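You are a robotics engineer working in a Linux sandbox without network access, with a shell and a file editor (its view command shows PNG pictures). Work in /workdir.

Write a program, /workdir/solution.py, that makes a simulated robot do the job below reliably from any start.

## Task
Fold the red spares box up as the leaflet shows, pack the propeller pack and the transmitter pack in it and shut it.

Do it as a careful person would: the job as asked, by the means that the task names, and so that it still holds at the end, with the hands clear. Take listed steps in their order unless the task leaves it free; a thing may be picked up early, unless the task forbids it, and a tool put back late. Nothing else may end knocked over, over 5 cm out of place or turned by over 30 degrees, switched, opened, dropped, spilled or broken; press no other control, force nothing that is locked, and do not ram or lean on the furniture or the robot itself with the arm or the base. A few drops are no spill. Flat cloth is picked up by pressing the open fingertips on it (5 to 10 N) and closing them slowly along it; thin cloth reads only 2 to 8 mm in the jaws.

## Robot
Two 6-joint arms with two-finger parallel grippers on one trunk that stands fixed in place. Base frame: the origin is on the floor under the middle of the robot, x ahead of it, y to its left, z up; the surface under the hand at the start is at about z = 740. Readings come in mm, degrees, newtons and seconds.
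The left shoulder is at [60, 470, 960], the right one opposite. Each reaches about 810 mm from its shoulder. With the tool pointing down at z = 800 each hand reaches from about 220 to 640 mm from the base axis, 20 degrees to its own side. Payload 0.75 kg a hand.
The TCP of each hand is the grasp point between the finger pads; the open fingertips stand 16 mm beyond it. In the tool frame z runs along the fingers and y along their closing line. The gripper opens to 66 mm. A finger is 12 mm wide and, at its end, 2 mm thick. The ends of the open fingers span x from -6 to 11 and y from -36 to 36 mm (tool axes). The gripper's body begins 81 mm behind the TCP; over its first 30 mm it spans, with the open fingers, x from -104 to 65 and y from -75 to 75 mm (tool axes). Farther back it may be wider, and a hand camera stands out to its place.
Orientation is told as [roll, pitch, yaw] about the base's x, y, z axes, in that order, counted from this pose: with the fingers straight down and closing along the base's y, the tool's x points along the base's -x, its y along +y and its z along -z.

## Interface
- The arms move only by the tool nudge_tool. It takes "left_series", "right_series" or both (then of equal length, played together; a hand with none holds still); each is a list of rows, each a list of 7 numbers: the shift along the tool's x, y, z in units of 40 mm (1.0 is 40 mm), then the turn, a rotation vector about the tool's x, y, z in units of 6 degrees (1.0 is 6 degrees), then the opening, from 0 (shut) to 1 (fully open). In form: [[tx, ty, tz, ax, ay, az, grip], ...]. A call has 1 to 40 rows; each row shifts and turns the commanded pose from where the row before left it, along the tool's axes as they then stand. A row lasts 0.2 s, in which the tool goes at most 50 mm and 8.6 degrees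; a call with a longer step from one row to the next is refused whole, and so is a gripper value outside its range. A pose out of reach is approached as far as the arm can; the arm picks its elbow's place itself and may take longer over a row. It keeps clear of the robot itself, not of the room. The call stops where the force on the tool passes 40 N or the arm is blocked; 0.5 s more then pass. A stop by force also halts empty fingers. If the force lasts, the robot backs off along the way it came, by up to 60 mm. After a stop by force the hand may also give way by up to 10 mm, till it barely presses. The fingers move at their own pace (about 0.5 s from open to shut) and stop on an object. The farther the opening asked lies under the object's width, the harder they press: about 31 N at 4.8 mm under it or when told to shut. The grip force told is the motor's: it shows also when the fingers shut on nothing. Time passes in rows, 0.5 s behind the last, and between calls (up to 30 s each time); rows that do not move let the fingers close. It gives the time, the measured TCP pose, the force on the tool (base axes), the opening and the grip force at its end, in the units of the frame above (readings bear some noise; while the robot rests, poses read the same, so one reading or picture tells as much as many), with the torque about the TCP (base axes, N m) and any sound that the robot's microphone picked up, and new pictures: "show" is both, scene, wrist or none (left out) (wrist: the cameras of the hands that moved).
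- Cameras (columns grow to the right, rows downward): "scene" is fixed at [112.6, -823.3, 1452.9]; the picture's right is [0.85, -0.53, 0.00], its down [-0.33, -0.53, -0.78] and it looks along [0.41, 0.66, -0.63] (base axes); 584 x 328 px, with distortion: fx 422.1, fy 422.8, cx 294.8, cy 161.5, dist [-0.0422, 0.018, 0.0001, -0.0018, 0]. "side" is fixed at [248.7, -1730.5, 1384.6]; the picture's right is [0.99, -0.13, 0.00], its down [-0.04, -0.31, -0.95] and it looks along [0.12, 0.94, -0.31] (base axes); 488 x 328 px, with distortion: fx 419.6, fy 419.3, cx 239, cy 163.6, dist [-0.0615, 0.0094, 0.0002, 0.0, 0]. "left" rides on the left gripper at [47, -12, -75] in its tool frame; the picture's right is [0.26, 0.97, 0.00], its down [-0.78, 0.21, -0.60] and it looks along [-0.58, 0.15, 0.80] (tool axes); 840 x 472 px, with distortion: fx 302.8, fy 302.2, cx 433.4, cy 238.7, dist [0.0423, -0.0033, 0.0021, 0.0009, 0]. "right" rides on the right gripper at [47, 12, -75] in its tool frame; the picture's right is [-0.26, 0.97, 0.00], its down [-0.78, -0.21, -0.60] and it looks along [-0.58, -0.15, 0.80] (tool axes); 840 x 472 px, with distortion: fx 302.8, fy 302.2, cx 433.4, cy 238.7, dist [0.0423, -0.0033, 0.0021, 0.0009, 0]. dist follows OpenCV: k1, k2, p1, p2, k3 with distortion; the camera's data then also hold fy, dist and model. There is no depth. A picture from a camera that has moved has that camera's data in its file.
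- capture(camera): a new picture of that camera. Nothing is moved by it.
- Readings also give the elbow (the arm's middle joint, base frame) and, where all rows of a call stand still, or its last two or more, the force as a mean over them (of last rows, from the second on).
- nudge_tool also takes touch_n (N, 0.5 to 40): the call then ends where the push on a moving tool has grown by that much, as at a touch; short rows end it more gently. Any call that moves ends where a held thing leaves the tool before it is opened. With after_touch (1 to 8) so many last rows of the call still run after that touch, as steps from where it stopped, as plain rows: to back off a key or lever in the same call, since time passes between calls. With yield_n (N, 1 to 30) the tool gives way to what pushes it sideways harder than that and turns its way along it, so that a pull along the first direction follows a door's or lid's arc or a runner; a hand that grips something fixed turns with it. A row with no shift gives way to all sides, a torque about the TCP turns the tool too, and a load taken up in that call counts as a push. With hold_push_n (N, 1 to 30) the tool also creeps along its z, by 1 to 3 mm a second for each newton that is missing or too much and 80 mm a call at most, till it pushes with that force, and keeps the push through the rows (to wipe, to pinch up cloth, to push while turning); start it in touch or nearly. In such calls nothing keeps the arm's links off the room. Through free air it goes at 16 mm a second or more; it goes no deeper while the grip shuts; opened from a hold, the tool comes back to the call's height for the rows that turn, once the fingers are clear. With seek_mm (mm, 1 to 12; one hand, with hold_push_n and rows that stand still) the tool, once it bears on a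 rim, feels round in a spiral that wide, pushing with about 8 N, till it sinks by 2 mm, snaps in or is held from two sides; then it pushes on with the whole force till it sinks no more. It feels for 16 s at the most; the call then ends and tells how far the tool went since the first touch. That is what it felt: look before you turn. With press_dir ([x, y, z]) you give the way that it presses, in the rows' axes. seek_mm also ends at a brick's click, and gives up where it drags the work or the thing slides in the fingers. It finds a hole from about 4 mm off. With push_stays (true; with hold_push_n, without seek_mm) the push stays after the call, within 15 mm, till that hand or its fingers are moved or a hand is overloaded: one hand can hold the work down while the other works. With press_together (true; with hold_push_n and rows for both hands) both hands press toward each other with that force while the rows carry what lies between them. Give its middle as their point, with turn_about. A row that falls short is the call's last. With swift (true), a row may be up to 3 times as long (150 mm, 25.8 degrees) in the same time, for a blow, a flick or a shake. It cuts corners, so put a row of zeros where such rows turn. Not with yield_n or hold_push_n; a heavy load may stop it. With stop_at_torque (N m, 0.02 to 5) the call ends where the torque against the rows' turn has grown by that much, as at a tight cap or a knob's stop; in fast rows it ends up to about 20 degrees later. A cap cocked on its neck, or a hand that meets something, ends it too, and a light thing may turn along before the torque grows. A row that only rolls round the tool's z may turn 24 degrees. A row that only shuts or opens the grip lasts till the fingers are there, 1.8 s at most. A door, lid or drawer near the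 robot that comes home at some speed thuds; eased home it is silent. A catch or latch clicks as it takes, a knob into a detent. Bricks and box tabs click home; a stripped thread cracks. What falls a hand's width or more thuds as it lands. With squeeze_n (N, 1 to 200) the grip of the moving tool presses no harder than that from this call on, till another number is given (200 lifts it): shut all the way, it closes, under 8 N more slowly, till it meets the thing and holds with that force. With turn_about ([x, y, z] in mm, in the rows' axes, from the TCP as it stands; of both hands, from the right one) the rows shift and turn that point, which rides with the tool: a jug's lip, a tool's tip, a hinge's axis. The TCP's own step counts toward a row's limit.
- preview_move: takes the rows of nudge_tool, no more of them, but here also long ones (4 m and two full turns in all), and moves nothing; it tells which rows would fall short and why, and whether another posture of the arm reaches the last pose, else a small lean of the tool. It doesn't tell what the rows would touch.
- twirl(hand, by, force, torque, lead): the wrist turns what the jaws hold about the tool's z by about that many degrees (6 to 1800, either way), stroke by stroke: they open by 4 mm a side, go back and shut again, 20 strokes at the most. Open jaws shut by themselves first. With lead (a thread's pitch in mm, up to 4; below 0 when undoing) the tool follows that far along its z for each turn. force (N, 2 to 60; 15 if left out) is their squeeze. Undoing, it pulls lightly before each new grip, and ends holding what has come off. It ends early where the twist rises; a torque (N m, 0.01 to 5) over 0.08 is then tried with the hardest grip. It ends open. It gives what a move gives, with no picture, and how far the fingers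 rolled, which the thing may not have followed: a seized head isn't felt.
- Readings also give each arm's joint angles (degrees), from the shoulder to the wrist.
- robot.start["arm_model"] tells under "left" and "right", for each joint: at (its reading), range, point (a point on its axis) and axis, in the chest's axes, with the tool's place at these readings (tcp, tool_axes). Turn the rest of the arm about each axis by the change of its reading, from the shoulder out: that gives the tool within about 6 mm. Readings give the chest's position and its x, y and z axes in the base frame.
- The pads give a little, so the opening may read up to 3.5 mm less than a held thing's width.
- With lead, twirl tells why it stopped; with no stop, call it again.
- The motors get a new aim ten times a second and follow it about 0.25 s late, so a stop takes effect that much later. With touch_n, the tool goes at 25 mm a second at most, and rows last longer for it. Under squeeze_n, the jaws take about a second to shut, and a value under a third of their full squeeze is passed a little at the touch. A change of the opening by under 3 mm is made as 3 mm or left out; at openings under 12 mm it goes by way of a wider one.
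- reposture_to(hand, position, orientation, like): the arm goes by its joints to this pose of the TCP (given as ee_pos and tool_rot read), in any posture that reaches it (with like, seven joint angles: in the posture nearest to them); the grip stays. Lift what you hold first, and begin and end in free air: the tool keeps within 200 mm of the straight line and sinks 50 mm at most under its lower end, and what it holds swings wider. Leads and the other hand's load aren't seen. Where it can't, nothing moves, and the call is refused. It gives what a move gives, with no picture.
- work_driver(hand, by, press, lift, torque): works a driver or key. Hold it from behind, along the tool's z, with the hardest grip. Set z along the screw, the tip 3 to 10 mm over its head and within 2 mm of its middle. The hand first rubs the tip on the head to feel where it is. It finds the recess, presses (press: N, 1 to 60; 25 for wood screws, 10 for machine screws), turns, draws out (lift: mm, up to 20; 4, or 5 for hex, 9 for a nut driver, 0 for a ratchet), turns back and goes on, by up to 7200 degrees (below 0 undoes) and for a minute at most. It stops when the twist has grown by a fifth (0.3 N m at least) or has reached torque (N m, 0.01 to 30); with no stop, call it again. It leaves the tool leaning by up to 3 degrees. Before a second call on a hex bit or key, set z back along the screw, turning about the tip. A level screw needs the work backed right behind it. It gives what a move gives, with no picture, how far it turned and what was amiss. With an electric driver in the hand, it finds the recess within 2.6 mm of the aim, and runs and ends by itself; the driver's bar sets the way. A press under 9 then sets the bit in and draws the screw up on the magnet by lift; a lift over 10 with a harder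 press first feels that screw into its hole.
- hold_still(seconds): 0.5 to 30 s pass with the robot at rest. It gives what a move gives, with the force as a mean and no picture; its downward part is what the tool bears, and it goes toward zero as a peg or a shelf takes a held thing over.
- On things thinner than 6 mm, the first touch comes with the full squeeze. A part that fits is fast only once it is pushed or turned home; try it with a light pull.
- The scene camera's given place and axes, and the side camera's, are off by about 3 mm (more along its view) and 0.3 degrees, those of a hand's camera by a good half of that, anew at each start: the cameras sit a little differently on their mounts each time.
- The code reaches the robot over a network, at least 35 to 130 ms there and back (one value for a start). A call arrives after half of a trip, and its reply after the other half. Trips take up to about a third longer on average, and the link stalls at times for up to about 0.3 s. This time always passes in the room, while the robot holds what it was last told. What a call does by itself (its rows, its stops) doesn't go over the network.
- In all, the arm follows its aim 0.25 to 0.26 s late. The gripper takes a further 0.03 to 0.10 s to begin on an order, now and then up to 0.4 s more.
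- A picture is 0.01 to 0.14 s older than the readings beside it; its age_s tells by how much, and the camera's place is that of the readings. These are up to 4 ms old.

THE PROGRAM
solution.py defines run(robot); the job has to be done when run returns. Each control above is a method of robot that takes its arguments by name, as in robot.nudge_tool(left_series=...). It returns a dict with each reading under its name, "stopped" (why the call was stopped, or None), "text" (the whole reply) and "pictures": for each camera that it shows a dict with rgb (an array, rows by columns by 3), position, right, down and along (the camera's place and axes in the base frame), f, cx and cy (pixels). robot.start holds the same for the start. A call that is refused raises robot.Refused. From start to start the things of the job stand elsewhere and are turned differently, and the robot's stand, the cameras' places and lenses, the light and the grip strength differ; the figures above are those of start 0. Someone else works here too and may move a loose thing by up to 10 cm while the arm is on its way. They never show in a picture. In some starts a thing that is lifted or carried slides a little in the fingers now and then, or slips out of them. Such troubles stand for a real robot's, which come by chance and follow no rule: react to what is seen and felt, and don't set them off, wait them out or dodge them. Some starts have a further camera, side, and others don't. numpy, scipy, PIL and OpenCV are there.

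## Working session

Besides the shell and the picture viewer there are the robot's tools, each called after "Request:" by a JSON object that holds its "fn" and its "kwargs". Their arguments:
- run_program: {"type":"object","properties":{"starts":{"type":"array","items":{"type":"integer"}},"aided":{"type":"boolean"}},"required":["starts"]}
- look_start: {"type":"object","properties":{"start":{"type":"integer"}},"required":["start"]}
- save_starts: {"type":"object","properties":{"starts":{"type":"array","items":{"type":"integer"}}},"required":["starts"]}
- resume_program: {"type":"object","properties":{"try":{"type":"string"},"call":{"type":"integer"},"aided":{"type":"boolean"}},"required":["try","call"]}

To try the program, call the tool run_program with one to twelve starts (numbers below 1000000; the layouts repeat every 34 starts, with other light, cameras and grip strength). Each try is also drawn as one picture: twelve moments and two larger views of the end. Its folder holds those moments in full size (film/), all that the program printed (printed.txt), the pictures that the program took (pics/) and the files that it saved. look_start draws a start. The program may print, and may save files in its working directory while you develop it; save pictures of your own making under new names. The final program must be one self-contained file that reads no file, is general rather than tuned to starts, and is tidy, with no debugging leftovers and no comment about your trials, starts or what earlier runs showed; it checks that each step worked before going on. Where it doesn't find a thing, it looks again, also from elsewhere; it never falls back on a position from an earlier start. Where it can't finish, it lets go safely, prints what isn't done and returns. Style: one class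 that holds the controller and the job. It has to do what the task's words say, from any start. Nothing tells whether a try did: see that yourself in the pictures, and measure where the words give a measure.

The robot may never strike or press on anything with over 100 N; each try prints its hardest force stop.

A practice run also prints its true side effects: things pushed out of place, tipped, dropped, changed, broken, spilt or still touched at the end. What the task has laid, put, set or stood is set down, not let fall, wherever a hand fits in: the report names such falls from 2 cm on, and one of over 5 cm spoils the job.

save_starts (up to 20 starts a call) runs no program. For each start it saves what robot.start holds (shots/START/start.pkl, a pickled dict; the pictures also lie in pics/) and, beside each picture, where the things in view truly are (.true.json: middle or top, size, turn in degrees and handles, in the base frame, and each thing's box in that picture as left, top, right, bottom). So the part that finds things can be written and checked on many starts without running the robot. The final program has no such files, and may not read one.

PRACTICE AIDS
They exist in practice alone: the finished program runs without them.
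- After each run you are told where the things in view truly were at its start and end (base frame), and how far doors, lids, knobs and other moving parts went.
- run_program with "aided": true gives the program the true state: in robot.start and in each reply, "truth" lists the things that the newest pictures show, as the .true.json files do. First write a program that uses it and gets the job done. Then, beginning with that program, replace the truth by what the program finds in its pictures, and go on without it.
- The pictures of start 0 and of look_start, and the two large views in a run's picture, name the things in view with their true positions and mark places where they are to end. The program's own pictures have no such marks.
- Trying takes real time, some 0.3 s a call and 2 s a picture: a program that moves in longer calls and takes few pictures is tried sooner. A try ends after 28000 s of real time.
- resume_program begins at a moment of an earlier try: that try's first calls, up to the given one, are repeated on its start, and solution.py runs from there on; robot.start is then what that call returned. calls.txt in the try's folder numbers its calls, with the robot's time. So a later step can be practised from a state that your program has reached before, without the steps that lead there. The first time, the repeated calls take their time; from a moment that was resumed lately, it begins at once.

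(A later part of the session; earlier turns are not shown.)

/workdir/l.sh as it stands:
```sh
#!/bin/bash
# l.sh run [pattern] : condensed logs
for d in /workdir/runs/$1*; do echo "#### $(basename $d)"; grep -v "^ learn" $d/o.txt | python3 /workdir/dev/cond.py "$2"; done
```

```bash
cd /workdir; ./l.sh 055
```

```text
#### 055_start0
0@30 p | t
1@68 p | p | t | t
2@164 . | . | . | . | . | .
3@231 . | . | p-0.8 | fs6 | p-0.8 | fs16 | fs50 | fs91 ffe-29 fbe-29
4@326 . | . | . | . | p-0.3 | . | p-0.3 | . | p-0.4 | ns14 | ns49 | ns89 nfe-22 nbe-22
5@370 nbe-22 fbe-29 | . | . | nbe86 fbe85
6@407 nfe-22 ffe-29 | . | nfe85 ffe85
7@487 wt=-4/1 | fw=5/0 | . | ! 432 left hand out of reach row 13 (row 13: joint 2 at its end (1 is at the shoulder); short by 3.0 mm and 2.0 degrees) | p1.9 | jump 434 left fold_front look view_from travel | wt=-1/4 | ! 446 left hand out of reach row 15 (row 15: joint 2 at its end (1 is at the shoulder); short by 5.0 mm and 3.0 degrees) | p1.5 | jump 448 left fold_front look view_from travel | fw=5/-0 wt=-0/5 iw=-0/5 | ! 460 left hand out of reach row 15 (row 15: joint 2 at its end (1 is at the shoulder); short by 3.0 mm and 3.0 degrees) | p1.6 | jump 462 left fold_front look view_from travel | wt=-3/5 iw8 | ! 481 heard click click | fw90 wt=89/79 iw100
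8@788 wt=89/79 fwi=61/0 | wt=89/79 fwi=63/0 | wt=89/79 | p-0.5 | . | p-0.4 | . | p-0.9 | . | p-0.5 | . | p-0.5 | . | p-0.6 | . | p-0.5 | . | p-0.5 | . | p-0.3 | Setback in "fold the far wing": the far wing does not stay up | jump 615 left whole persist let_go go_home | jump 616 right whole persist let_go go_home | wt=89/79 fwi=12/1 | wt=89/79 fwi=9/1 | wt=89/79 fwi=48/1 | wt=89/79 fwi=51/1 | wt=89/79 fwi=54/2 | wt=89/79 | p-0.4 | . | p-0.7 | . | p-0.6 | . | p-0.1 | . | p-0.4 | wt=89/79 fwi7 | p-0.5 | wt=89/79 fwi20 | wt=89/79 fwi53 | ! 780 HH3 persist fold_wing sweep follow | ! 781 HH4 run script whole persist | wt=89/79 fwi97
end wt=89/79 nw=12/0 | . | . | wt=89/79 nw=12/1 | . | . | . | wt=89/79 | p-0.2 | . | p-0.1 | . | p0.1 | . | p-0.3 | . | p-0.2 | . | p-0.2 | . | p-0.1 | . | p-0.5 | . | p-0.5 | Setback in "fold the near wing": the near wing does not stay up | jump 991 left whole persist let_go go_home | jump 992 right whole persist let_go go_home | wt=89/79 nw=12/1 | wt=89/79 | p-0.5 | . | p-0.2 | . | p-0.4 | . | p-0.2 | . | p-0.3 | . | p-0.2 | . | p-0.3 | . | p-0.2 | . | p-0.3 | Setback in "fold the near wing": the near wing does not stay up | jump 1118 left whole persist let_go go_home | jump 1119 right whole persist let_go go_home | wt=89/79 nw=12/1 | . | . | . | . | wt=89/79 | p-0.7 | . | p-0.2 | . | p-0.1 | . | p-0.4 | . | p-0.4 | . | p-0.3 | . | p-0.4 | . | p-0.2 | . | p-0.3 | Setback in "fold the near wing": the near wing does not stay up | jump 1302 left whole persist let_go go_home | jump 1303 right whole persist let_go go_home | wt=89/79 nw=12/1 | . | . | . | . | . | . | wt=89/80 nw=12/1 | . | . | wt=89/80 | p-0.2 | . | p-0.3 | . | p-0.2 | . | p-0.1 | . | p-0.1 | . | p-0.2 | . | p-0.1 | . | p-0.3 | . | p-0.2 | Setback in "fold the near wing": the near wing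 does not stay up | jump 1553 left whole persist let_go go_home | jump 1554 right whole persist let_go go_home
#### 055_start17
0@30 p | t
1@77 p | p | t | t | t
2@124 . | .
3@177 . | . | p0.7 | fs12 | fs49 | fs90 ffe-27 fbe-27
4@267 . | . | . | . | p0.5 | ns5 | p0.5 | ns16 | ns48 | ns90 nfe-24 nbe-24
5@318 nbe-24 fbe-27 | . | . | . | nbe85 fbe86
6@375 nfe-24 ffe-27 | . | ! 341 left hand out of reach row 32 (row 32: joint 6 at its end (1 is at the shoulder); short by 2.0 mm and 6.0 degrees) | jump 341 left fold_ears bend_ear approach travel | ! 345 left hand out of reach row 27 (row 27: joint 4 6 at its end (1 is at the shoulder); short by 1.0 mm and 3.0 degrees) | ! 351 left hand out of reach row 5 (row 5: joint 4 at its end (1 is at the shoulder); short by 5.0 mm and 4.0 degrees) | jump 351 left fold_ears look view_from travel | nfe82 ffe85 | nfe84 ffe85
7@455 wt=-4/1 | . | . | p0.3 | jump 402 left fold_front look view_from travel | wt=-3/4 | ! 414 left hand out of reach row 16 (row 16: joint 2 at its end (1 is at the shoulder); short by 4.0 mm and 3.0 degrees) | p-0.0 | jump 416 left fold_front look view_from travel | wt=-2/11 iw=6/-1 | p0.3 | jump 430 left fold_front look view_from travel | wt=-3/15 iw=10/-1 | ! 449 heard click click | fw90 wt=84/79 iw=105/100
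8@513 wt=84/79 iw=105/100 fwi=60/0 | wt=84/79 iw=105/100 fwi=62/0 | wt=84/79 iw=105/100 | p0.9 | wt=84/79 iw=105/100 fwi16 | wt=84/79 iw=105/100 fwi51 | ! 505 HH3 persist fold_wing sweep follow | ! 506 HH4 run script whole persist | wt=84/79 iw=105/100 fwi98
9@628 wt=84/79 iw=105/100 | . | . | p0.2 | . | p0.4 | . | p0.3 | . | p0.3 | . | p0.4 | wt=84/79 iw=105/100 nw18 | wt=84/79 iw=105/100 nw50 | ! 620 HH3 persist fold_wing sweep follow | ! 621 HH3 run script whole persist | wt=84/79 iw=105/100 nw94
10@784 wt=84/79 iw=105/100 | wt=84/79 | . | . | . | wt=84/79 iw=105/100 | wt=84/79 | . | . | wt=84/79 iw=105/100 | p0.5 | . | p0.7 | wt=84/79 iw=105/100 flap17 | wt=84/79 iw=105/100 flap50
11@822 wt=84/79 iw=105/100 | iw=105/100 bw22 | iw=105/99 bw42
12@846 iw=105/99 bw42 | p | p
13@870 iw=105/99 bw42 | t | t
14@905 iw=105/99 bw42 | iw=105/99 bw88 lid94 nbe=84/90
#### 055_start7
0@30 p | t
1@77 t | t | p | p | p
2@159 . |  e[0.9, 6.1, 0.5] | . | . | .
3@212 . | . | p1.8 | fs12 | fs50 | fs88 ffe-18 fbe-18
4@298 . | . | . | p-0.3 | . | p-0.5 | ns5 | p-0.2 | ns16 | ns50 | ns88 nfe-19 nbe-19
5@342 nbe-19 fbe-18 | . | . | nbe84 fbe85
6@379 nfe-19 ffe-18 | . | nfe85 ffe84
7@446 fw=6/0 wt=-4/1 | fw=5/0 wt=-4/1 | . | ! 404 left hand out of reach row 16 (row 16: joint 2 at its end (1 is at the shoulder); short by 4.0 mm and 3.0 degrees) | p0.9 | jump 406 left fold_front look view_from travel | wt=-2/4 | p1.2 | jump 420 left fold_front look view_from travel | wt=-3/7 iw4 | ! 440 heard click click | fw90 wt=84/79 iw=105/100
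8@531 wt=84/79 iw=105/100 fwi=60/0 | wt=84/79 iw=105/100 fwi=57/0 | wt=84/79 iw=105/100 | p1.6 | . | p1.7 | . | p1.6 | wt=84/79 iw=105/100 fwi15 | wt=84/79 iw=105/100 fwi48 | ! 523 HH3 persist fold_wing sweep follow | ! 524 HH3 run script whole persist | wt=84/79 iw=105/100 fwi96
9@630 wt=84/79 iw=105/100 | . | . | . | p0.1 | . | p0.2 | . | p0.4 | wt=84/79 iw=105/100 nw18 | wt=84/79 iw=105/100 nw50 | ! 622 HH3 persist fold_wing sweep follow | ! 623 HH3 run script whole persist | wt=84/79 iw=105/100 nw95
10@693 wt=84/79 iw=105/100 | . | p1.8 | . | p2.1 | . | p2.0 | wt=84/79 iw=105/100 flap19 | wt=84/79 iw=105/100 flap48
11@731 wt=84/79 iw=105/100 | wt=84/79 iw=105/100 bw22 nw=95/90 | iw=105/99 bw41 nw=95/90
12@755 iw=105/99 bw41 nw=95/90 | p | p
13@779 iw=105/99 bw41 nw=95/90 | t | t
14@814 iw=105/99 bw41 nw=95/90 | iw=105/99 bw88 lid=100/93 nbe=83/90 nw=95/90 fbe=85/90
```

```bash
cd /workdir && wc -l src/* && cat src/a_head.py src/b_arms.py
```

```text
  390 src/a_head.py
  175 src/b_arms.py
  187 src/c_see.py
   76 src/d_carry.py
  240 src/e_folds.py
  103 src/f_lid.py
  109 src/g_packs.py
   62 src/h_job.py
 1342 total
"""Folds the red spares box as its leaflet shows, packs both packs in it and shuts it.

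Lengths are in mm, angles in degrees, forces in N. The box's frame has its origin under the middle of the base,
Y toward the lid and Z up. The box is worked with its lid to the right, so X points toward the robot ("near"),
the left hand works at the front wall and the right hand at the lid.
"""
from functools import partial
from types import SimpleNamespace

import cv2
import numpy as np
from numpy.lib.stride_tricks import sliding_window_view
from scipy.ndimage import gaussian_filter1d, map_coordinates
from scipy.optimize import least_squares
from scipy.spatial import ConvexHull
from scipy.spatial.transform import Rotation

LEFT, RIGHT = HANDS = ('left', 'right')
SIGN = {LEFT: -1, RIGHT: 1}
TABLE = 740.0
UP = np.array([0.0, 0.0, 1.0])
STILL = np.zeros(3)
DOWN_POSE = np.diag([-1.0, 1.0, -1.0])
TIP = np.array([2.3, 0.0, 16.8])                      # middle of the fingertips, tool frame
OPEN = 66.0
REACH = 570.0                                         # comfortable distance from shoulder to wrist
PLAY = np.array([.13, .45, .39, .16, .22, .18])       # joint friction over stiffness, degrees
PLAY_LOADED = np.array([0, .08, 0, 0, 0, 0])          # its growth per N m of gravity load
SAG = np.array([0, .175, .085, .5, .6, .5])           # degrees per N m of gravity load
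STIFF = np.array([250, 265, 230, 60, 60, 30.0])       # joint stiffness, N m per radian

CARD = 2.8                                            # thickness of the card
PACKS = {'propeller pack': (134, 40), 'transmitter pack': (70, 50)}
PACK_HEIGHT = 18.0
BACKGROUND, INNER_FACE, OUTER_FACE, CUT_EDGE = range(4)
COLOURS = np.array([[90, 90], [225, 82], [150, 35], [110, 75.0]])     # their red, and mean of green and blue


class Setback(Exception):
    """A step did not go as planned."""


# ---- geometry ----

def vec(*values):
    return np.array(values, float)


def unit(v):
    return v / np.linalg.norm(v)


def cos(degrees):
    return np.cos(np.radians(degrees))


def sin(degrees):
    return np.sin(np.radians(degrees))


def wrap(degrees, period=360):
    return (degrees + period / 2) % period - period / 2


def ramp(value, start, end):
    return float(np.clip((value - start) / (end - start), 0, 1))


def turn(vector):
    """Rotation matrix of a rotation vector."""
    return cv2.Rodrigues(np.radians(np.asarray(vector, float)))[0]


def turn_of(matrix):
    return np.degrees(Rotation.from_matrix(matrix).as_rotvec())


def about(axis, degrees):
    return turn(np.eye(3)[axis] * degrees)


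def placed(points, place):
    """Plane points after a turn by place[2] and a shift by place[:2]."""
    return np.asarray(points, float) @ about(2, place[2])[:2, :2].T + place[:2]


def rectangle(size):
    return np.array([(1, 1), (-1, 1), (-1, -1), (1, -1)]) * np.array(size) / 2


def between(a, b, t):
    """The waypoint a share t of the way from a to b."""
    mixed = {key: a[key] + (b[key] - a[key]) * t for key in ('tip', 'at', 'gap', 'push')}
    return dict(mixed, R=a['R'] @ turn(turn_of(a['R'].T @ b['R']) * t))


def tool_axes(facing, lean=0.0, tilt=0.0, frame=np.eye(3)):
    """The hand's camera looks toward `facing` (from the frame's X); the fingers lean toward Y and tilt toward X."""
    return frame @ about(1, -tilt) @ about(0, lean) @ about(2, facing) @ DOWN_POSE


def finger(R, toward, gap):
    """The inner edge of the tip of the finger on the side `toward`, in the tool frame."""
    return TIP + vec(0, np.sign(R[:, 1] @ toward) * gap / 2, 0)


# ---- the arms' kinematics ----

def shoulder(hand):
    return vec(60, -470 * SIGN[hand], 960)


def forward(hand, q):
    """Tool position, tool axes, joint axes and points on them, for six joint angles."""
    s, base = SIGN[hand], shoulder(hand)
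    a = about(2, s * q[0])
    b = a @ about(1, q[1])
    c = b @ about(1, q[2] - 90)
    d = c @ about(0, s * q[3])
    e = d @ about(1, q[4])
    f = e @ about(0, s * q[5])
    elbow = base + b @ [60, 0, 300]
    wrist = elbow + c @ [300, 0, 0]
    axes = np.array([s * UP, a[:, 1], a[:, 1], s * c[:, 0], d[:, 1], s * e[:, 0]])
    return wrist + 199.8 * f[:, 0], f @ about(1, 90), axes, np.array([base, base, elbow, wrist, wrist, wrist])


def inverse(hand, p, R):
    """Joint angles (elbow up, wrist unflipped) for a tool pose; beyond reach the arm is stretched toward it."""
    s, w = SIGN[hand], p - 199.8 * R[:, 2] - shoulder(hand)
    upper, flat = np.hypot(60, 300), np.hypot(w[0], w[1])
    span = min(np.hypot(flat, w[2]), 603)
    rise = np.arctan2(w[2], flat) + np.arccos((upper ** 2 + span ** 2 - 300 ** 2) / (2 * upper * span))
    fore = np.degrees(np.arctan2(w[2] - upper * np.sin(rise), flat - upper * np.cos(rise)))
    q0 = np.degrees(np.arctan2(w[1], w[0]))
    q1 = 90 - np.degrees(rise + np.arctan2(60, 300))
    m = (about(2, q0) @ about(1, -fore)).T @ R @ about(1, -90)
    q3, q4, q5 = np.degrees([np.arctan2(m[1, 0], -m[2, 0]), np.arccos(np.clip(m[0, 0], -1, 1)),
                             np.arctan2(m[0, 1], m[0, 2])])
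    return vec(s * q0, q1, 90 - q1 - fore, s * q3, q4, s * q5)


def shortfall(hand, tip, R):
    """The level shift that brings a pose of the fingertips within comfortable reach."""
    w = tip - R @ (TIP + 199.8 * UP) - shoulder(hand)
    excess = np.hypot(w[0], w[1]) - np.sqrt(REACH ** 2 - w[2] ** 2)
    return -unit(vec(w[0], w[1], 0)) * max(excess, 0)


def hand_solids(gap):
    """Generous convex hulls of the fingers and of the gripper's body, in the tool frame."""
    sections = [(-5, 9.5, -2, 4, 19), (-25, 24, 1, 27, -33), (-30, 30, 1, 31, -50), (-30, 30, 1, 31, -70)]
    parts = [[(x, s * (gap / 2 + y), z) for x0, x1, y0, y1, z in sections for x in (x0, x1) for y in (y0, y1)]
             for s in (1, -1)]
    for x0, x1, y1, z0, z1 in (-35, 30, 80, -68, -105), (-108, 68, 32, -62, -132), (-45, 45, 45, -100, -260):
        parts.append([(x, y, z) for x in (x0, x1) for y in (-y1, y1) for z in (z0, z1)])
    return [ConvexHull(part).equations for part in parts]


# ---- the blank as a tree of hinged panels ----

def make_panels():
    """Each panel with its parent, its crease (a point and the direction away from it) and its flat outline."""
    def mirrored(*half):
        return [*half, *[(-x, y) for x, y in half[::-1]]]

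    plan = {'base': (None, (0, 0), (0, 0), mirrored((86.5, -81.5), (86.5, 81.5))),
            'front wall': ('base', (0, -81.5), (0, -1), mirrored((87.5, -132.5), (87.5, -81.5))),
            'wall top': ('front wall', (0, -132.5), (0, -1), mirrored((83, -139.4), (83, -132.5))),
            'inner wall': ('wall top', (0, -139.4), (0, -1), mirrored((80.5, -187.5), (83, -139.4))),
            'back wall': ('base', (0, 81.5), (0, 1), mirrored((87.5, 81.5), (87.5, 132.5))),
            'lid': ('back wall', (0, 132.5), (0, 1), mirrored((82, 132.5), (82, 285.6))),
            'flap': ('lid', (0, 285.6), (0, 1), mirrored((78, 285.6), (65, 329.5)))}
    ear = np.array([(89, 78.2), (136, 78.2), (136, 118), (126, 137.3), (89, 137.3)])
    wing = np.array([(82, 139), (96, 146), (107, 156), (125.5, 184), (125.5, 263), (82, 279)])
    for where, s in ('near', 1), ('far', -1):
        side = where + ' side'
        plan[side] = 'base', (86.5 * s, 0), (s, 0), rectangle((51.2, 156.4)) + (112.1 * s, 0)
        plan[where + ' front ear'] = side, (0, -78.2), (0, -1), ear * (s, -1)
        plan[where + ' back ear'] = side, (0, 78.2), (0, 1), ear * (s, 1)
        plan[where + ' wing'] = 'lid', (82 * s, 0), (s, 0), wing * (s, 1)
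        plan[where + ' tab'] = 'inner wall', (0, 0), (0, 0), rectangle((31, 2.8)) + (48 * s, -188.9)
    panels = {name: SimpleNamespace(parent=parent, hinge=vec(*hinge, CARD / 2), out=vec(*out, 0),
                                    outline=np.array(outline, float)) for name, (parent, hinge, out, outline) in plan.items()}
    for name, panel in panels.items():
        panel.planes, panel.shades = [(0, 0, 1, -CARD), (0, 0, -1, 0)], [INNER_FACE, OUTER_FACE]
        panel.points, panel.tangents = [], []
        for a, b in zip(panel.outline, np.roll(panel.outline, -1, axis=0)):
            along, length = unit(b - a), np.linalg.norm(b - a)
            normal = vec(along[1], -along[0])
            normal *= np.sign(normal @ (a - panel.outline.mean(axis=0)))
            creases = [p for p in panels.values() if (p is panel or p.parent == name) and p.out.any()
                       and np.abs((np.array([a, b]) - p.hinge[:2]) @ p.out[:2]).max() < .1]
            panel.planes.append((*normal, 0, -normal @ a))
            panel.shades.append(OUTER_FACE if creases else CUT_EDGE)
            if all(p is panel for p in creases):
                count = max(int(length / 6), 1)
                panel.points += [(*(a + (b - a) * (k + .5) / count), CARD / 2) for k in range(count)]
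                panel.tangents += [(*along, 0)] * count
        panel.planes, panel.shades = np.array(panel.planes), np.array(panel.shades)
        panel.points, panel.tangents = np.reshape(panel.points, (-1, 3)), np.reshape(panel.tangents, (-1, 3))
    return panels


PANELS = make_panels()
CREASES = [name for name, panel in PANELS.items() if panel.out.any()]
OWNERS = np.array([name for name, panel in PANELS.items() for _ in panel.points])


def panel_frames(place, angles):
    """Rotation and shift that take each panel from the flat plan to where it is."""
    frames = {None: (about(2, place[2]), vec(place[0], place[1], TABLE))}
    for name, panel in PANELS.items():
        R, t = frames[panel.parent]
        Q = turn(vec(panel.out[1], -panel.out[0], 0) * angles.get(name, 0))
        frames[name] = R @ Q, t + R @ (panel.hinge - Q @ panel.hinge)
    return frames


def edge_points(frames, slid=0.0):
    """Points along all edges of the box, optionally slid along their edge."""
    return np.vstack([(p.points + slid * p.tangents) @ frames[name][0].T + frames[name][1] for name, p in PANELS.items()])


def footprint(place, angles):
    """The panels' outlines seen from straight above."""
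    frames = panel_frames(place, angles)
    return [(p.outline @ frames[name][0][:, :2].T + frames[name][1])[:, :2] for name, p in PANELS.items()]


# ---- pictures ----

def pierce(planes, origin, rays):
    """How far along each ray it enters a convex solid (infinity for a miss), and through which plane."""
    slope = rays @ planes[:, :3].T
    with np.errstate(divide='ignore', invalid='ignore'):
        depth = -(planes[:, :3] @ origin + planes[:, 3]) / slope
    entries = np.where(slope < 0, depth, -np.inf)
    entry, leaving = entries.max(axis=1), np.where(slope > 0, depth, np.inf).min(axis=1)
    return np.where((entry > 0) & (entry < leaving), entry, np.inf), entries.argmax(axis=1)


def rays_of(view, pixels):
    return np.column_stack([(pixels - view.centre) / view.focal, np.ones(len(pixels))]) @ view.R.T


def pixels_of(view, points, error=np.zeros(6)):
    """Where points show, and their depth; `error` shifts and turns the camera."""
    seen = (points - view.p - error[:3]) @ (turn(error[3:]) @ view.R)
    depth = np.maximum(seen[..., 2], 1.0)
    return seen[..., :2] / depth[..., None] * view.focal + view.centre, depth


def draw_box(view, frames, pixels):
    """The shade and the depth that the box would show at these pixels."""
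    rays = rays_of(view, pixels)
    shades, nearest = np.full(len(rays), BACKGROUND), np.full(len(rays), np.inf)
    for name, panel in PANELS.items():
        R, t = frames[name]
        depth, plane = pierce(panel.planes, (view.p - t) @ R, rays @ R)
        shades = np.where(depth < nearest, panel.shades[plane], shades)
        nearest = np.minimum(depth, nearest)
    return shades, nearest


def sample(image, pixels):
    return map_coordinates(image, [pixels[..., 1], pixels[..., 0]], order=1)


def match_edges(view, frames, reach):
    """Slides the expected look of each visible edge point across the picture, by up to `reach` pixels.

    Gives the points' numbers, the edges' normals, where each fits best and whether it fits there at all.
    """
    points = edge_points(frames)
    pixels, depth = pixels_of(view, points)
    along = pixels_of(view, edge_points(frames, 1.0))[0] - pixels
    foreshortened = np.linalg.norm(along, axis=1) * depth / view.focal[0] < .35
    ids = np.flatnonzero((depth > 40) & ~foreshortened & (sample(view.clear, pixels) > 9))
    ids = ids[draw_box(view, frames, pixels[ids])[1] > depth[ids] - 6]
    pixels, along = pixels[ids], along[ids] / np.linalg.norm(along[ids], axis=1, keepdims=True)
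    normals = along[:, ::-1] * (1, -1)
    across = pixels[:, None] + np.arange(-7, 7.1, .5)[:, None] * normals[:, None]
    colours = COLOURS[draw_box(view, frames, across.reshape(-1, 2))[0]].reshape(*across.shape)
    colours = gaussian_filter1d(colours, 2.0, axis=1, mode='nearest')
    expected = colours[..., 1] / colours[..., 0]
    telling = np.ptp(expected[:, 7:-7], axis=1) > .17
    ids, pixels, along, normals, expected = (a[telling] for a in (ids, pixels, along, normals, expected))
    across = pixels[:, None] + np.arange(-7 - reach, 7.1 + reach, .5)[:, None] * normals[:, None]
    found = np.mean([sample(view.pale, across + k * along[:, None]) for k in (-4, -2, 0, 2, 4)], axis=0)
    hidden = sliding_window_view(sample(view.clear, across), expected.shape[1], axis=1).min(axis=2) < .5
    difference = sliding_window_view(found, expected.shape[1], axis=1) - expected[:, None]
    shifts = np.arange(-reach, reach + .1, .5)
    misfit = (difference.var(axis=2) + .15 * difference.mean(axis=2) ** 2) / expected.var(axis=1)[:, None]
    misfit += .15 * (shifts / reach) ** 2 + 9 * hidden
    best, rows = misfit[:, 1:-1].argmin(axis=1) + 1, np.arange(len(ids))
    before, least, after = (misfit[rows, best + k] for k in (-1, 0, 1))
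    shift = shifts[best] + np.clip(.25 * (before - after) / np.maximum(before - 2 * least + after, 1e-6), -.5, .5)
    return ids, normals, pixels + shift[:, None] * normals, least < .7


def fit_box(views, place, angles, spread, camera_spread, reaches):
    """Adjusts the box's place, its creases and each view's camera until the box's edges lie on the pictures'.

    `spread` tells how uncertain x, y, heading and each crease are. The views' cameras are corrected in place.
    """
    first = np.concatenate([place, [angles[name] for name in CREASES], np.zeros(6 * len(views))])
    spread = np.concatenate([spread, *[np.repeat(camera_spread, 3)] * len(views)])
    state, free, own = first.copy(), np.flatnonzero(spread), 3 + len(CREASES)

    def frames_of(x):
        return panel_frames(x[:3], dict(zip(CREASES, x[3:])))

    for reach in reaches:
        matches = [match_edges(view, frames_of(state), reach) for view in views]

        def offsets(change):
            points, errors = edge_points(frames_of(state + change)), change[own:].reshape(-1, 6)
            return np.concatenate([((pixels_of(view, points[ids], error)[0] - targets) * normals).sum(axis=1)
                                   for view, error, (ids, normals, targets, _) in zip(views, errors, matches)])

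        good, step = np.concatenate([match[3] for match in matches]), np.zeros(len(state))
        residual = offsets(step)
        slopes = np.column_stack([(offsets(.01 * row) - residual) / .01 for row in np.eye(len(state))[free]])
        for scale in np.geomspace(reach / 2, max(reach / 8, .8), 8):
            weights = good / (1 + ((residual + slopes @ step[free]) / scale) ** 2) ** 2 / 4
            certainty = (slopes.T * weights) @ slopes + np.diag(spread[free] ** -2.0)
            step[free] = -np.linalg.solve(certainty, slopes.T @ (weights * residual) + (state - first)[free] / spread[free] ** 2)
        agree = good & (np.abs(offsets(step)) < 1.8)
        state += step
        for view, error in zip(views, step[own:].reshape(-1, 6)):
            view.p, view.R = view.p + error[:3], turn(error[3:]) @ view.R
    return SimpleNamespace(place=state[:3], angles=dict(zip(CREASES, state[3:])), agree=agree, certainty=certainty,
                           owners=OWNERS[np.concatenate([match[0] for match in matches])],
                           sound=agree.sum() >= 25 and agree.mean() > .55)


def likeliest_angle(views, place, angles, name, candidates):
    """The angle of one crease with which the box looks most like the pictures."""
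    moved = [name] + [child for child, panel in PANELS.items() if panel.parent == name]
    poses = [panel_frames(place, {**angles, name: angle}) for angle in candidates]
    swept = np.vstack([edge_points(frames)[np.isin(OWNERS, moved)] for frames in poses])
    misfit = .15 * np.abs(candidates - angles[name])
    for view in views:
        region = np.zeros(view.pale.shape, np.uint8)
        cv2.fillConvexPoly(region, cv2.convexHull(np.clip(pixels_of(view, swept)[0], -3000, 3000).astype(np.int32)), 1)
        rows, columns = np.nonzero(cv2.dilate(region, np.ones((9, 9))) & (view.clear > 1))
        pixels = np.column_stack([columns, rows])[::max(len(rows) // 5000, 1) | 1].astype(float)
        found = sample(view.pale, pixels)
        for k, frames in enumerate(poses):
            colours = COLOURS[draw_box(view, frames, pixels)[0]]
            misfit[k] += np.minimum((colours[:, 1] / colours[:, 0] - found) ** 2, .12).sum() * len(rows) / max(len(found), 1)
    return candidates[misfit.argmin()]


def from_above(views, layer, corner, cells, cell, height):
    """The mean of one layer of the views on a level grid (rows along y, columns along x), and where it was seen."""
    x, y = np.meshgrid(corner[0] + cell * np.arange(cells[0]), corner[1] + cell * np.arange(cells[1]))
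    total, count = np.zeros(x.shape, np.float32), np.zeros(x.shape, np.float32)
    for view in views:
        pixels = pixels_of(view, np.dstack([x, y, np.full(x.shape, TABLE + height)]))[0]
        pixels = np.clip(pixels, -9, 9999).astype(np.float32)
        seen = cv2.remap(view.clear, pixels, None, cv2.INTER_NEAREST) > 0
        total += seen * cv2.remap(getattr(view, layer), pixels, None, cv2.INTER_LINEAR)
        count += seen
    return total / np.maximum(count, 1), count > 0


def register(views, layer, outlines, height, centre, reach, headings, cell, margin):
    """Searches for a shape that shows in a layer while a margin round it doesn't: its score (1 at best) and place."""
    radius = int((max(np.linalg.norm(o, axis=1).max() for o in outlines) + margin) / cell) + 1
    half = np.ceil(np.broadcast_to(reach, 2) / cell).astype(int)
    corner = centre - (half + radius) * cell
    share, seen = from_above(views, layer, corner, 2 * (half + radius) + 1, cell, height)
    evidence = (2 * share - 1) * seen
    x, y = np.meshgrid(*[np.linspace(-1, 1, 2 * n + 1) for n in half])
    best = -np.inf, None
    for heading in headings:
        shape = np.zeros((2 * radius + 1,) * 2, np.uint8)
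        for outline in outlines:
            cv2.fillPoly(shape, [np.round((placed(outline, vec(0, 0, heading)) / cell + radius) * 16).astype(np.int32)], 1, shift=4)
        rim = cv2.dilate(shape, np.ones((2 * int(margin / cell) + 1,) * 2)) - shape
        scores = cv2.matchTemplate(evidence, np.float32(shape / shape.sum() - rim / rim.sum()) / 2, cv2.TM_CCORR)
        scores -= .01 * (x ** 2 + y ** 2)
        row, column = np.unravel_index(scores.argmax(), scores.shape)
        if scores[row, column] > best[0]:
            best = scores[row, column], vec(*(centre + (vec(column, row) - half) * cell), heading)
    return best


class BoxPacker:
    """Controls both arms, keeps track of the box and the packs, and does the job."""

    def __init__(self, robot):
        self.robot = robot
        self.arms = {hand: SimpleNamespace(trim=STILL, level=STILL, at=TIP) for hand in HANDS}
        self.errors = {hand: np.zeros(12) for hand in HANDS}    # joint offsets, then the camera's shift and turn
        self.doubt = np.diag(np.square([2.5] * 6 + [1.5] * 3 + [.2] * 3).tolist() * 2 + [1e4] * 3)
        self.place, self.angles = vec(380, 0, 180), dict.fromkeys(CREASES, 0.0)
        self.unsure = {}                                        # creases being worked, with the angles they may have
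        self.packs, self.obstacles, self.heard = {}, np.zeros((0, 2)), ''
        self.read(robot.start)
        for hand, arm in self.arms.items():
            self.anchor(hand)
            arm.grip = arm.gap

    # ---- arms ----

    def call(self, control, **arguments):
        try:
            self.read(getattr(self.robot, control)(**arguments))
        except self.robot.Refused as refusal:
            raise Setback(f'{control} was refused: {refusal}')
        return self.reply

    def read(self, reply):
        self.reply = reply
        self.heard += str(reply.get('heard', ''))
        for hand, arm in self.arms.items():
            if hand + '_ee_pos' in reply:
                axes = Rotation.from_euler('xyz', reply[hand + '_tool_rot'], degrees=True).as_matrix() @ DOWN_POSE
                arm.read = np.array(reply[hand + '_ee_pos'], float), axes
                arm.q = inverse(hand, *arm.read)
                arm.gap = reply[hand + '_finger_gap']

    def anchor(self, hand):
        """Takes the pose as read for the commanded one, as it is at the start and after a stop."""
        arm = self.arms[hand]
        arm.command, arm.aim, arm.push, arm.way = arm.read, arm.q.copy(), STILL, np.zeros(6)

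    def pose(self, hand, q=None):
        """Where the tool truly is when the joints read q (as they do now, if left out)."""
        p, R = forward(hand, (self.arms[hand].q if q is None else q) + self.errors[hand][:6])[:2]
        return p + self.arms[hand].level, R

    def readings_for(self, hand, tip, R, at=TIP):
        """What the joints read when the tool's point `at` truly is at `tip`."""
        return inverse(hand, tip - R @ at - self.arms[hand].level, R) - self.errors[hand][:6]

    def tip(self, hand):
        p, R = self.pose(hand)
        return p + R @ self.arms[hand].at

    def goal(self, hand):
        """The waypoint that the hand was last sent to."""
        arm = self.arms[hand]
        p, R = self.pose(hand, arm.aim)
        return dict(tip=p + R @ arm.at, R=R, at=arm.at, gap=arm.grip, push=arm.push)

    def command_for(self, hand, q, way, push, at):
        """The pose to command so that the soft, sticky joints come to rest at q and exert `push`."""
        p, R, axes, points = forward(hand, q)
        torque = np.einsum('ij,ij->i', axes, np.cross(p + R @ at - points, push)) / 1000
        links = [(1, .8, (points[1] + points[2]) / 2), (2, .77, .45 * points[2] + .55 * points[3]),
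                 (5, .97, points[3] + 98 * R[:, 2] - 9 * R[:, 0])]
        load = sum(np.einsum('ij,ij->i', axes, np.cross(centre - points, -9.81e-3 * mass * UP)) * (np.arange(6) <= last)
                   for last, mass, centre in links)
        play = PLAY + PLAY_LOADED * np.abs(load)
        p, R = forward(hand, q - SAG * load + way * play + np.degrees(torque / STIFF))[:2]
        return p + self.arms[hand].trim, R

    def aim(self, hand, goal, moving=True):
        """Makes a waypoint the hand's aim and gives the pose to command for it."""
        arm = self.arms[hand]
        q = self.readings_for(hand, goal['tip'], goal['R'], goal['at'])
        weight = np.clip(np.abs(q - arm.aim) / .04, 0, 1)
        arm.way = arm.way * (1 - weight) + weight * np.sign(q - arm.aim)
        arm.aim, arm.grip, arm.push, arm.at = q, goal['gap'], goal['push'], goal['at']
        return self.command_for(hand, q, arm.way * moving, arm.push, arm.at)

    def add_rows(self, rows, commands):
        """Appends the rows that take each hand to its new commanded pose."""
        steps = {hand: (p - self.arms[hand].command[0], turn_of(self.arms[hand].command[1].T @ R))
                 for hand, (p, R) in commands.items()}
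        count = 1 + int(max(max(np.linalg.norm(shift) / 48, np.linalg.norm(twist) / 8.3) for shift, twist in steps.values()))
        for hand, (shift, twist) in steps.items():
            arm = self.arms[hand]
            for k in range(count):
                R = arm.command[1] @ turn(twist * k / count)
                rows[hand].append([*(R.T @ shift / count / 40).tolist(), *(twist / count / 6).tolist(),
                                   float(np.clip(arm.grip / OPEN, 0, 1))])
            arm.command = commands[hand]

    def play(self, rows, **options):
        for k in range(0, max(map(len, rows.values())), 40):
            stopped = self.call('nudge_tool', **{hand + '_series': rows[hand][k:k + 40] for hand in rows}, **options)['stopped']
            if stopped:
                for hand in HANDS:
                    self.anchor(hand)
                raise Setback(stopped)

    def move(self, plans, step=25.0, twist=5.0, rest=True, free=False, **options):
        """Takes each hand through its list of waypoints, by at most `step` and `twist` a row.

        A waypoint sets any of: tip (where the tool's point `at` is to be), R (tool axes), gap (opening) and
        push (the force to exert). With `free` the move ends in free air, and its error trims the sag model.
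        """
        now, rows = {hand: self.goal(hand) for hand in plans}, {hand: [] for hand in plans}
        for k in range(max(map(len, plans.values()))):
            then = {hand: {**now[hand], **(plan[k] if k < len(plan) else {})} for hand, plan in plans.items()}
            count = max(max(1, np.linalg.norm(b['tip'] - a['tip']) / step, np.linalg.norm(b['push'] - a['push']) / 4,
                            np.linalg.norm(turn_of(a['R'].T @ b['R'])) / twist) for a, b in zip(now.values(), then.values()))
            for t in np.linspace(0, 1, int(np.ceil(count)) + 1)[1:]:
                self.add_rows(rows, {hand: self.aim(hand, between(now[hand], then[hand], t)) for hand in plans})
            now = then
        for moving in (True, True, False) if rest else ():
            self.add_rows(rows, {hand: self.aim(hand, now[hand], moving) for hand in plans})
        self.play(rows, **options)
        for hand in plans if free else ():
            self.arms[hand].trim = self.arms[hand].trim + np.clip(.4 * (now[hand]['tip'] - self.tip(hand)), -1.5, 1.5)

    def go(self, hand, *waypoints, **options):
        self.move({hand: list(waypoints)}, **options)

    def travel(self, hand, tip, R, gap=OPEN, squeeze=200):
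        """Moves through free air, turning the wrist the way round that its last joint allows."""
        start, end = self.goal(hand), dict(tip=tip + shortfall(hand, tip, R), R=R, at=TIP, gap=gap, push=STILL)
        first, last = self.arms[hand].aim, self.readings_for(hand, end['tip'], R)
        self.go(hand, *[dict(between(start, end, t), R=self.pose(hand, first + (last - first) * t)[1]) for t in (1 / 3, 2 / 3)],
                end, step=40, twist=8, squeeze_n=squeeze)
        if np.abs(self.arms[hand].q - last).max() > 5:
            self.jump(hand, end['tip'], R)

    def approach(self, hand, height, tip, R, at=TIP, gap=OPEN):
        """Brings a hand to a waypoint in free air, from a height above it."""
        self.travel(hand, tip + R @ (TIP - at) + height * UP, R, gap)
        self.go(hand, dict(tip=tip, at=at), free=True)

    def jump(self, hand, tip, R):
        """Goes to a pose in free air by the joints, which also makes the commanded pose known exactly."""
        arm, q = self.arms[hand], self.readings_for(hand, tip, R)
        p, Q = self.command_for(hand, q, 0, STILL, TIP)
        self.call('reposture_to', hand=hand, position=p.tolist(), like=[*q[:2].tolist(), 0.0, *q[2:].tolist()],
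                  orientation=Rotation.from_matrix(Q @ DOWN_POSE).as_euler('xyz', degrees=True).tolist())
        arm.command, arm.aim, arm.push, arm.way, arm.at = (p, Q), q, STILL, np.zeros(6), TIP

    def set_gap(self, hand, gap, rows=4, **options):
        """Works the fingers alone."""
        self.arms[hand].grip = gap
        self.play({hand: [[0.0] * 6 + [gap / OPEN]] * rows}, **options)

    def rise(self, *hands, height=110):
        """Takes the push off and lifts the fingertips straight up to a height over the table."""
        tips = {hand: self.goal(hand)['tip'] for hand in hands}
        self.move({hand: [dict(push=STILL), dict(tip=vec(*tip[:2], max(tip[2], TABLE + height)))] for hand, tip in tips.items()})

    def stand_by(self, hand):
        """Takes a hand out of the way, to its own side."""
        self.rise(hand)
        self.travel(hand, vec(350, -SIGN[hand] * 400, TABLE + 220), tool_axes(90 * SIGN[hand], 10 * SIGN[hand]))

    # ---- the box's frame ----

    def axes(self):
        return about(2, self.place[2])

    def world(self, *point):
        return vec(*self.place[:2], TABLE) + self.axes() @ vec(*point)

    def local(self, point):
        return (point - self.world(0, 0, 0)) @ self.axes()

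    def attitude(self, facing, lean=0.0, tilt=0.0):
        return tool_axes(facing, lean, tilt, self.axes())
```

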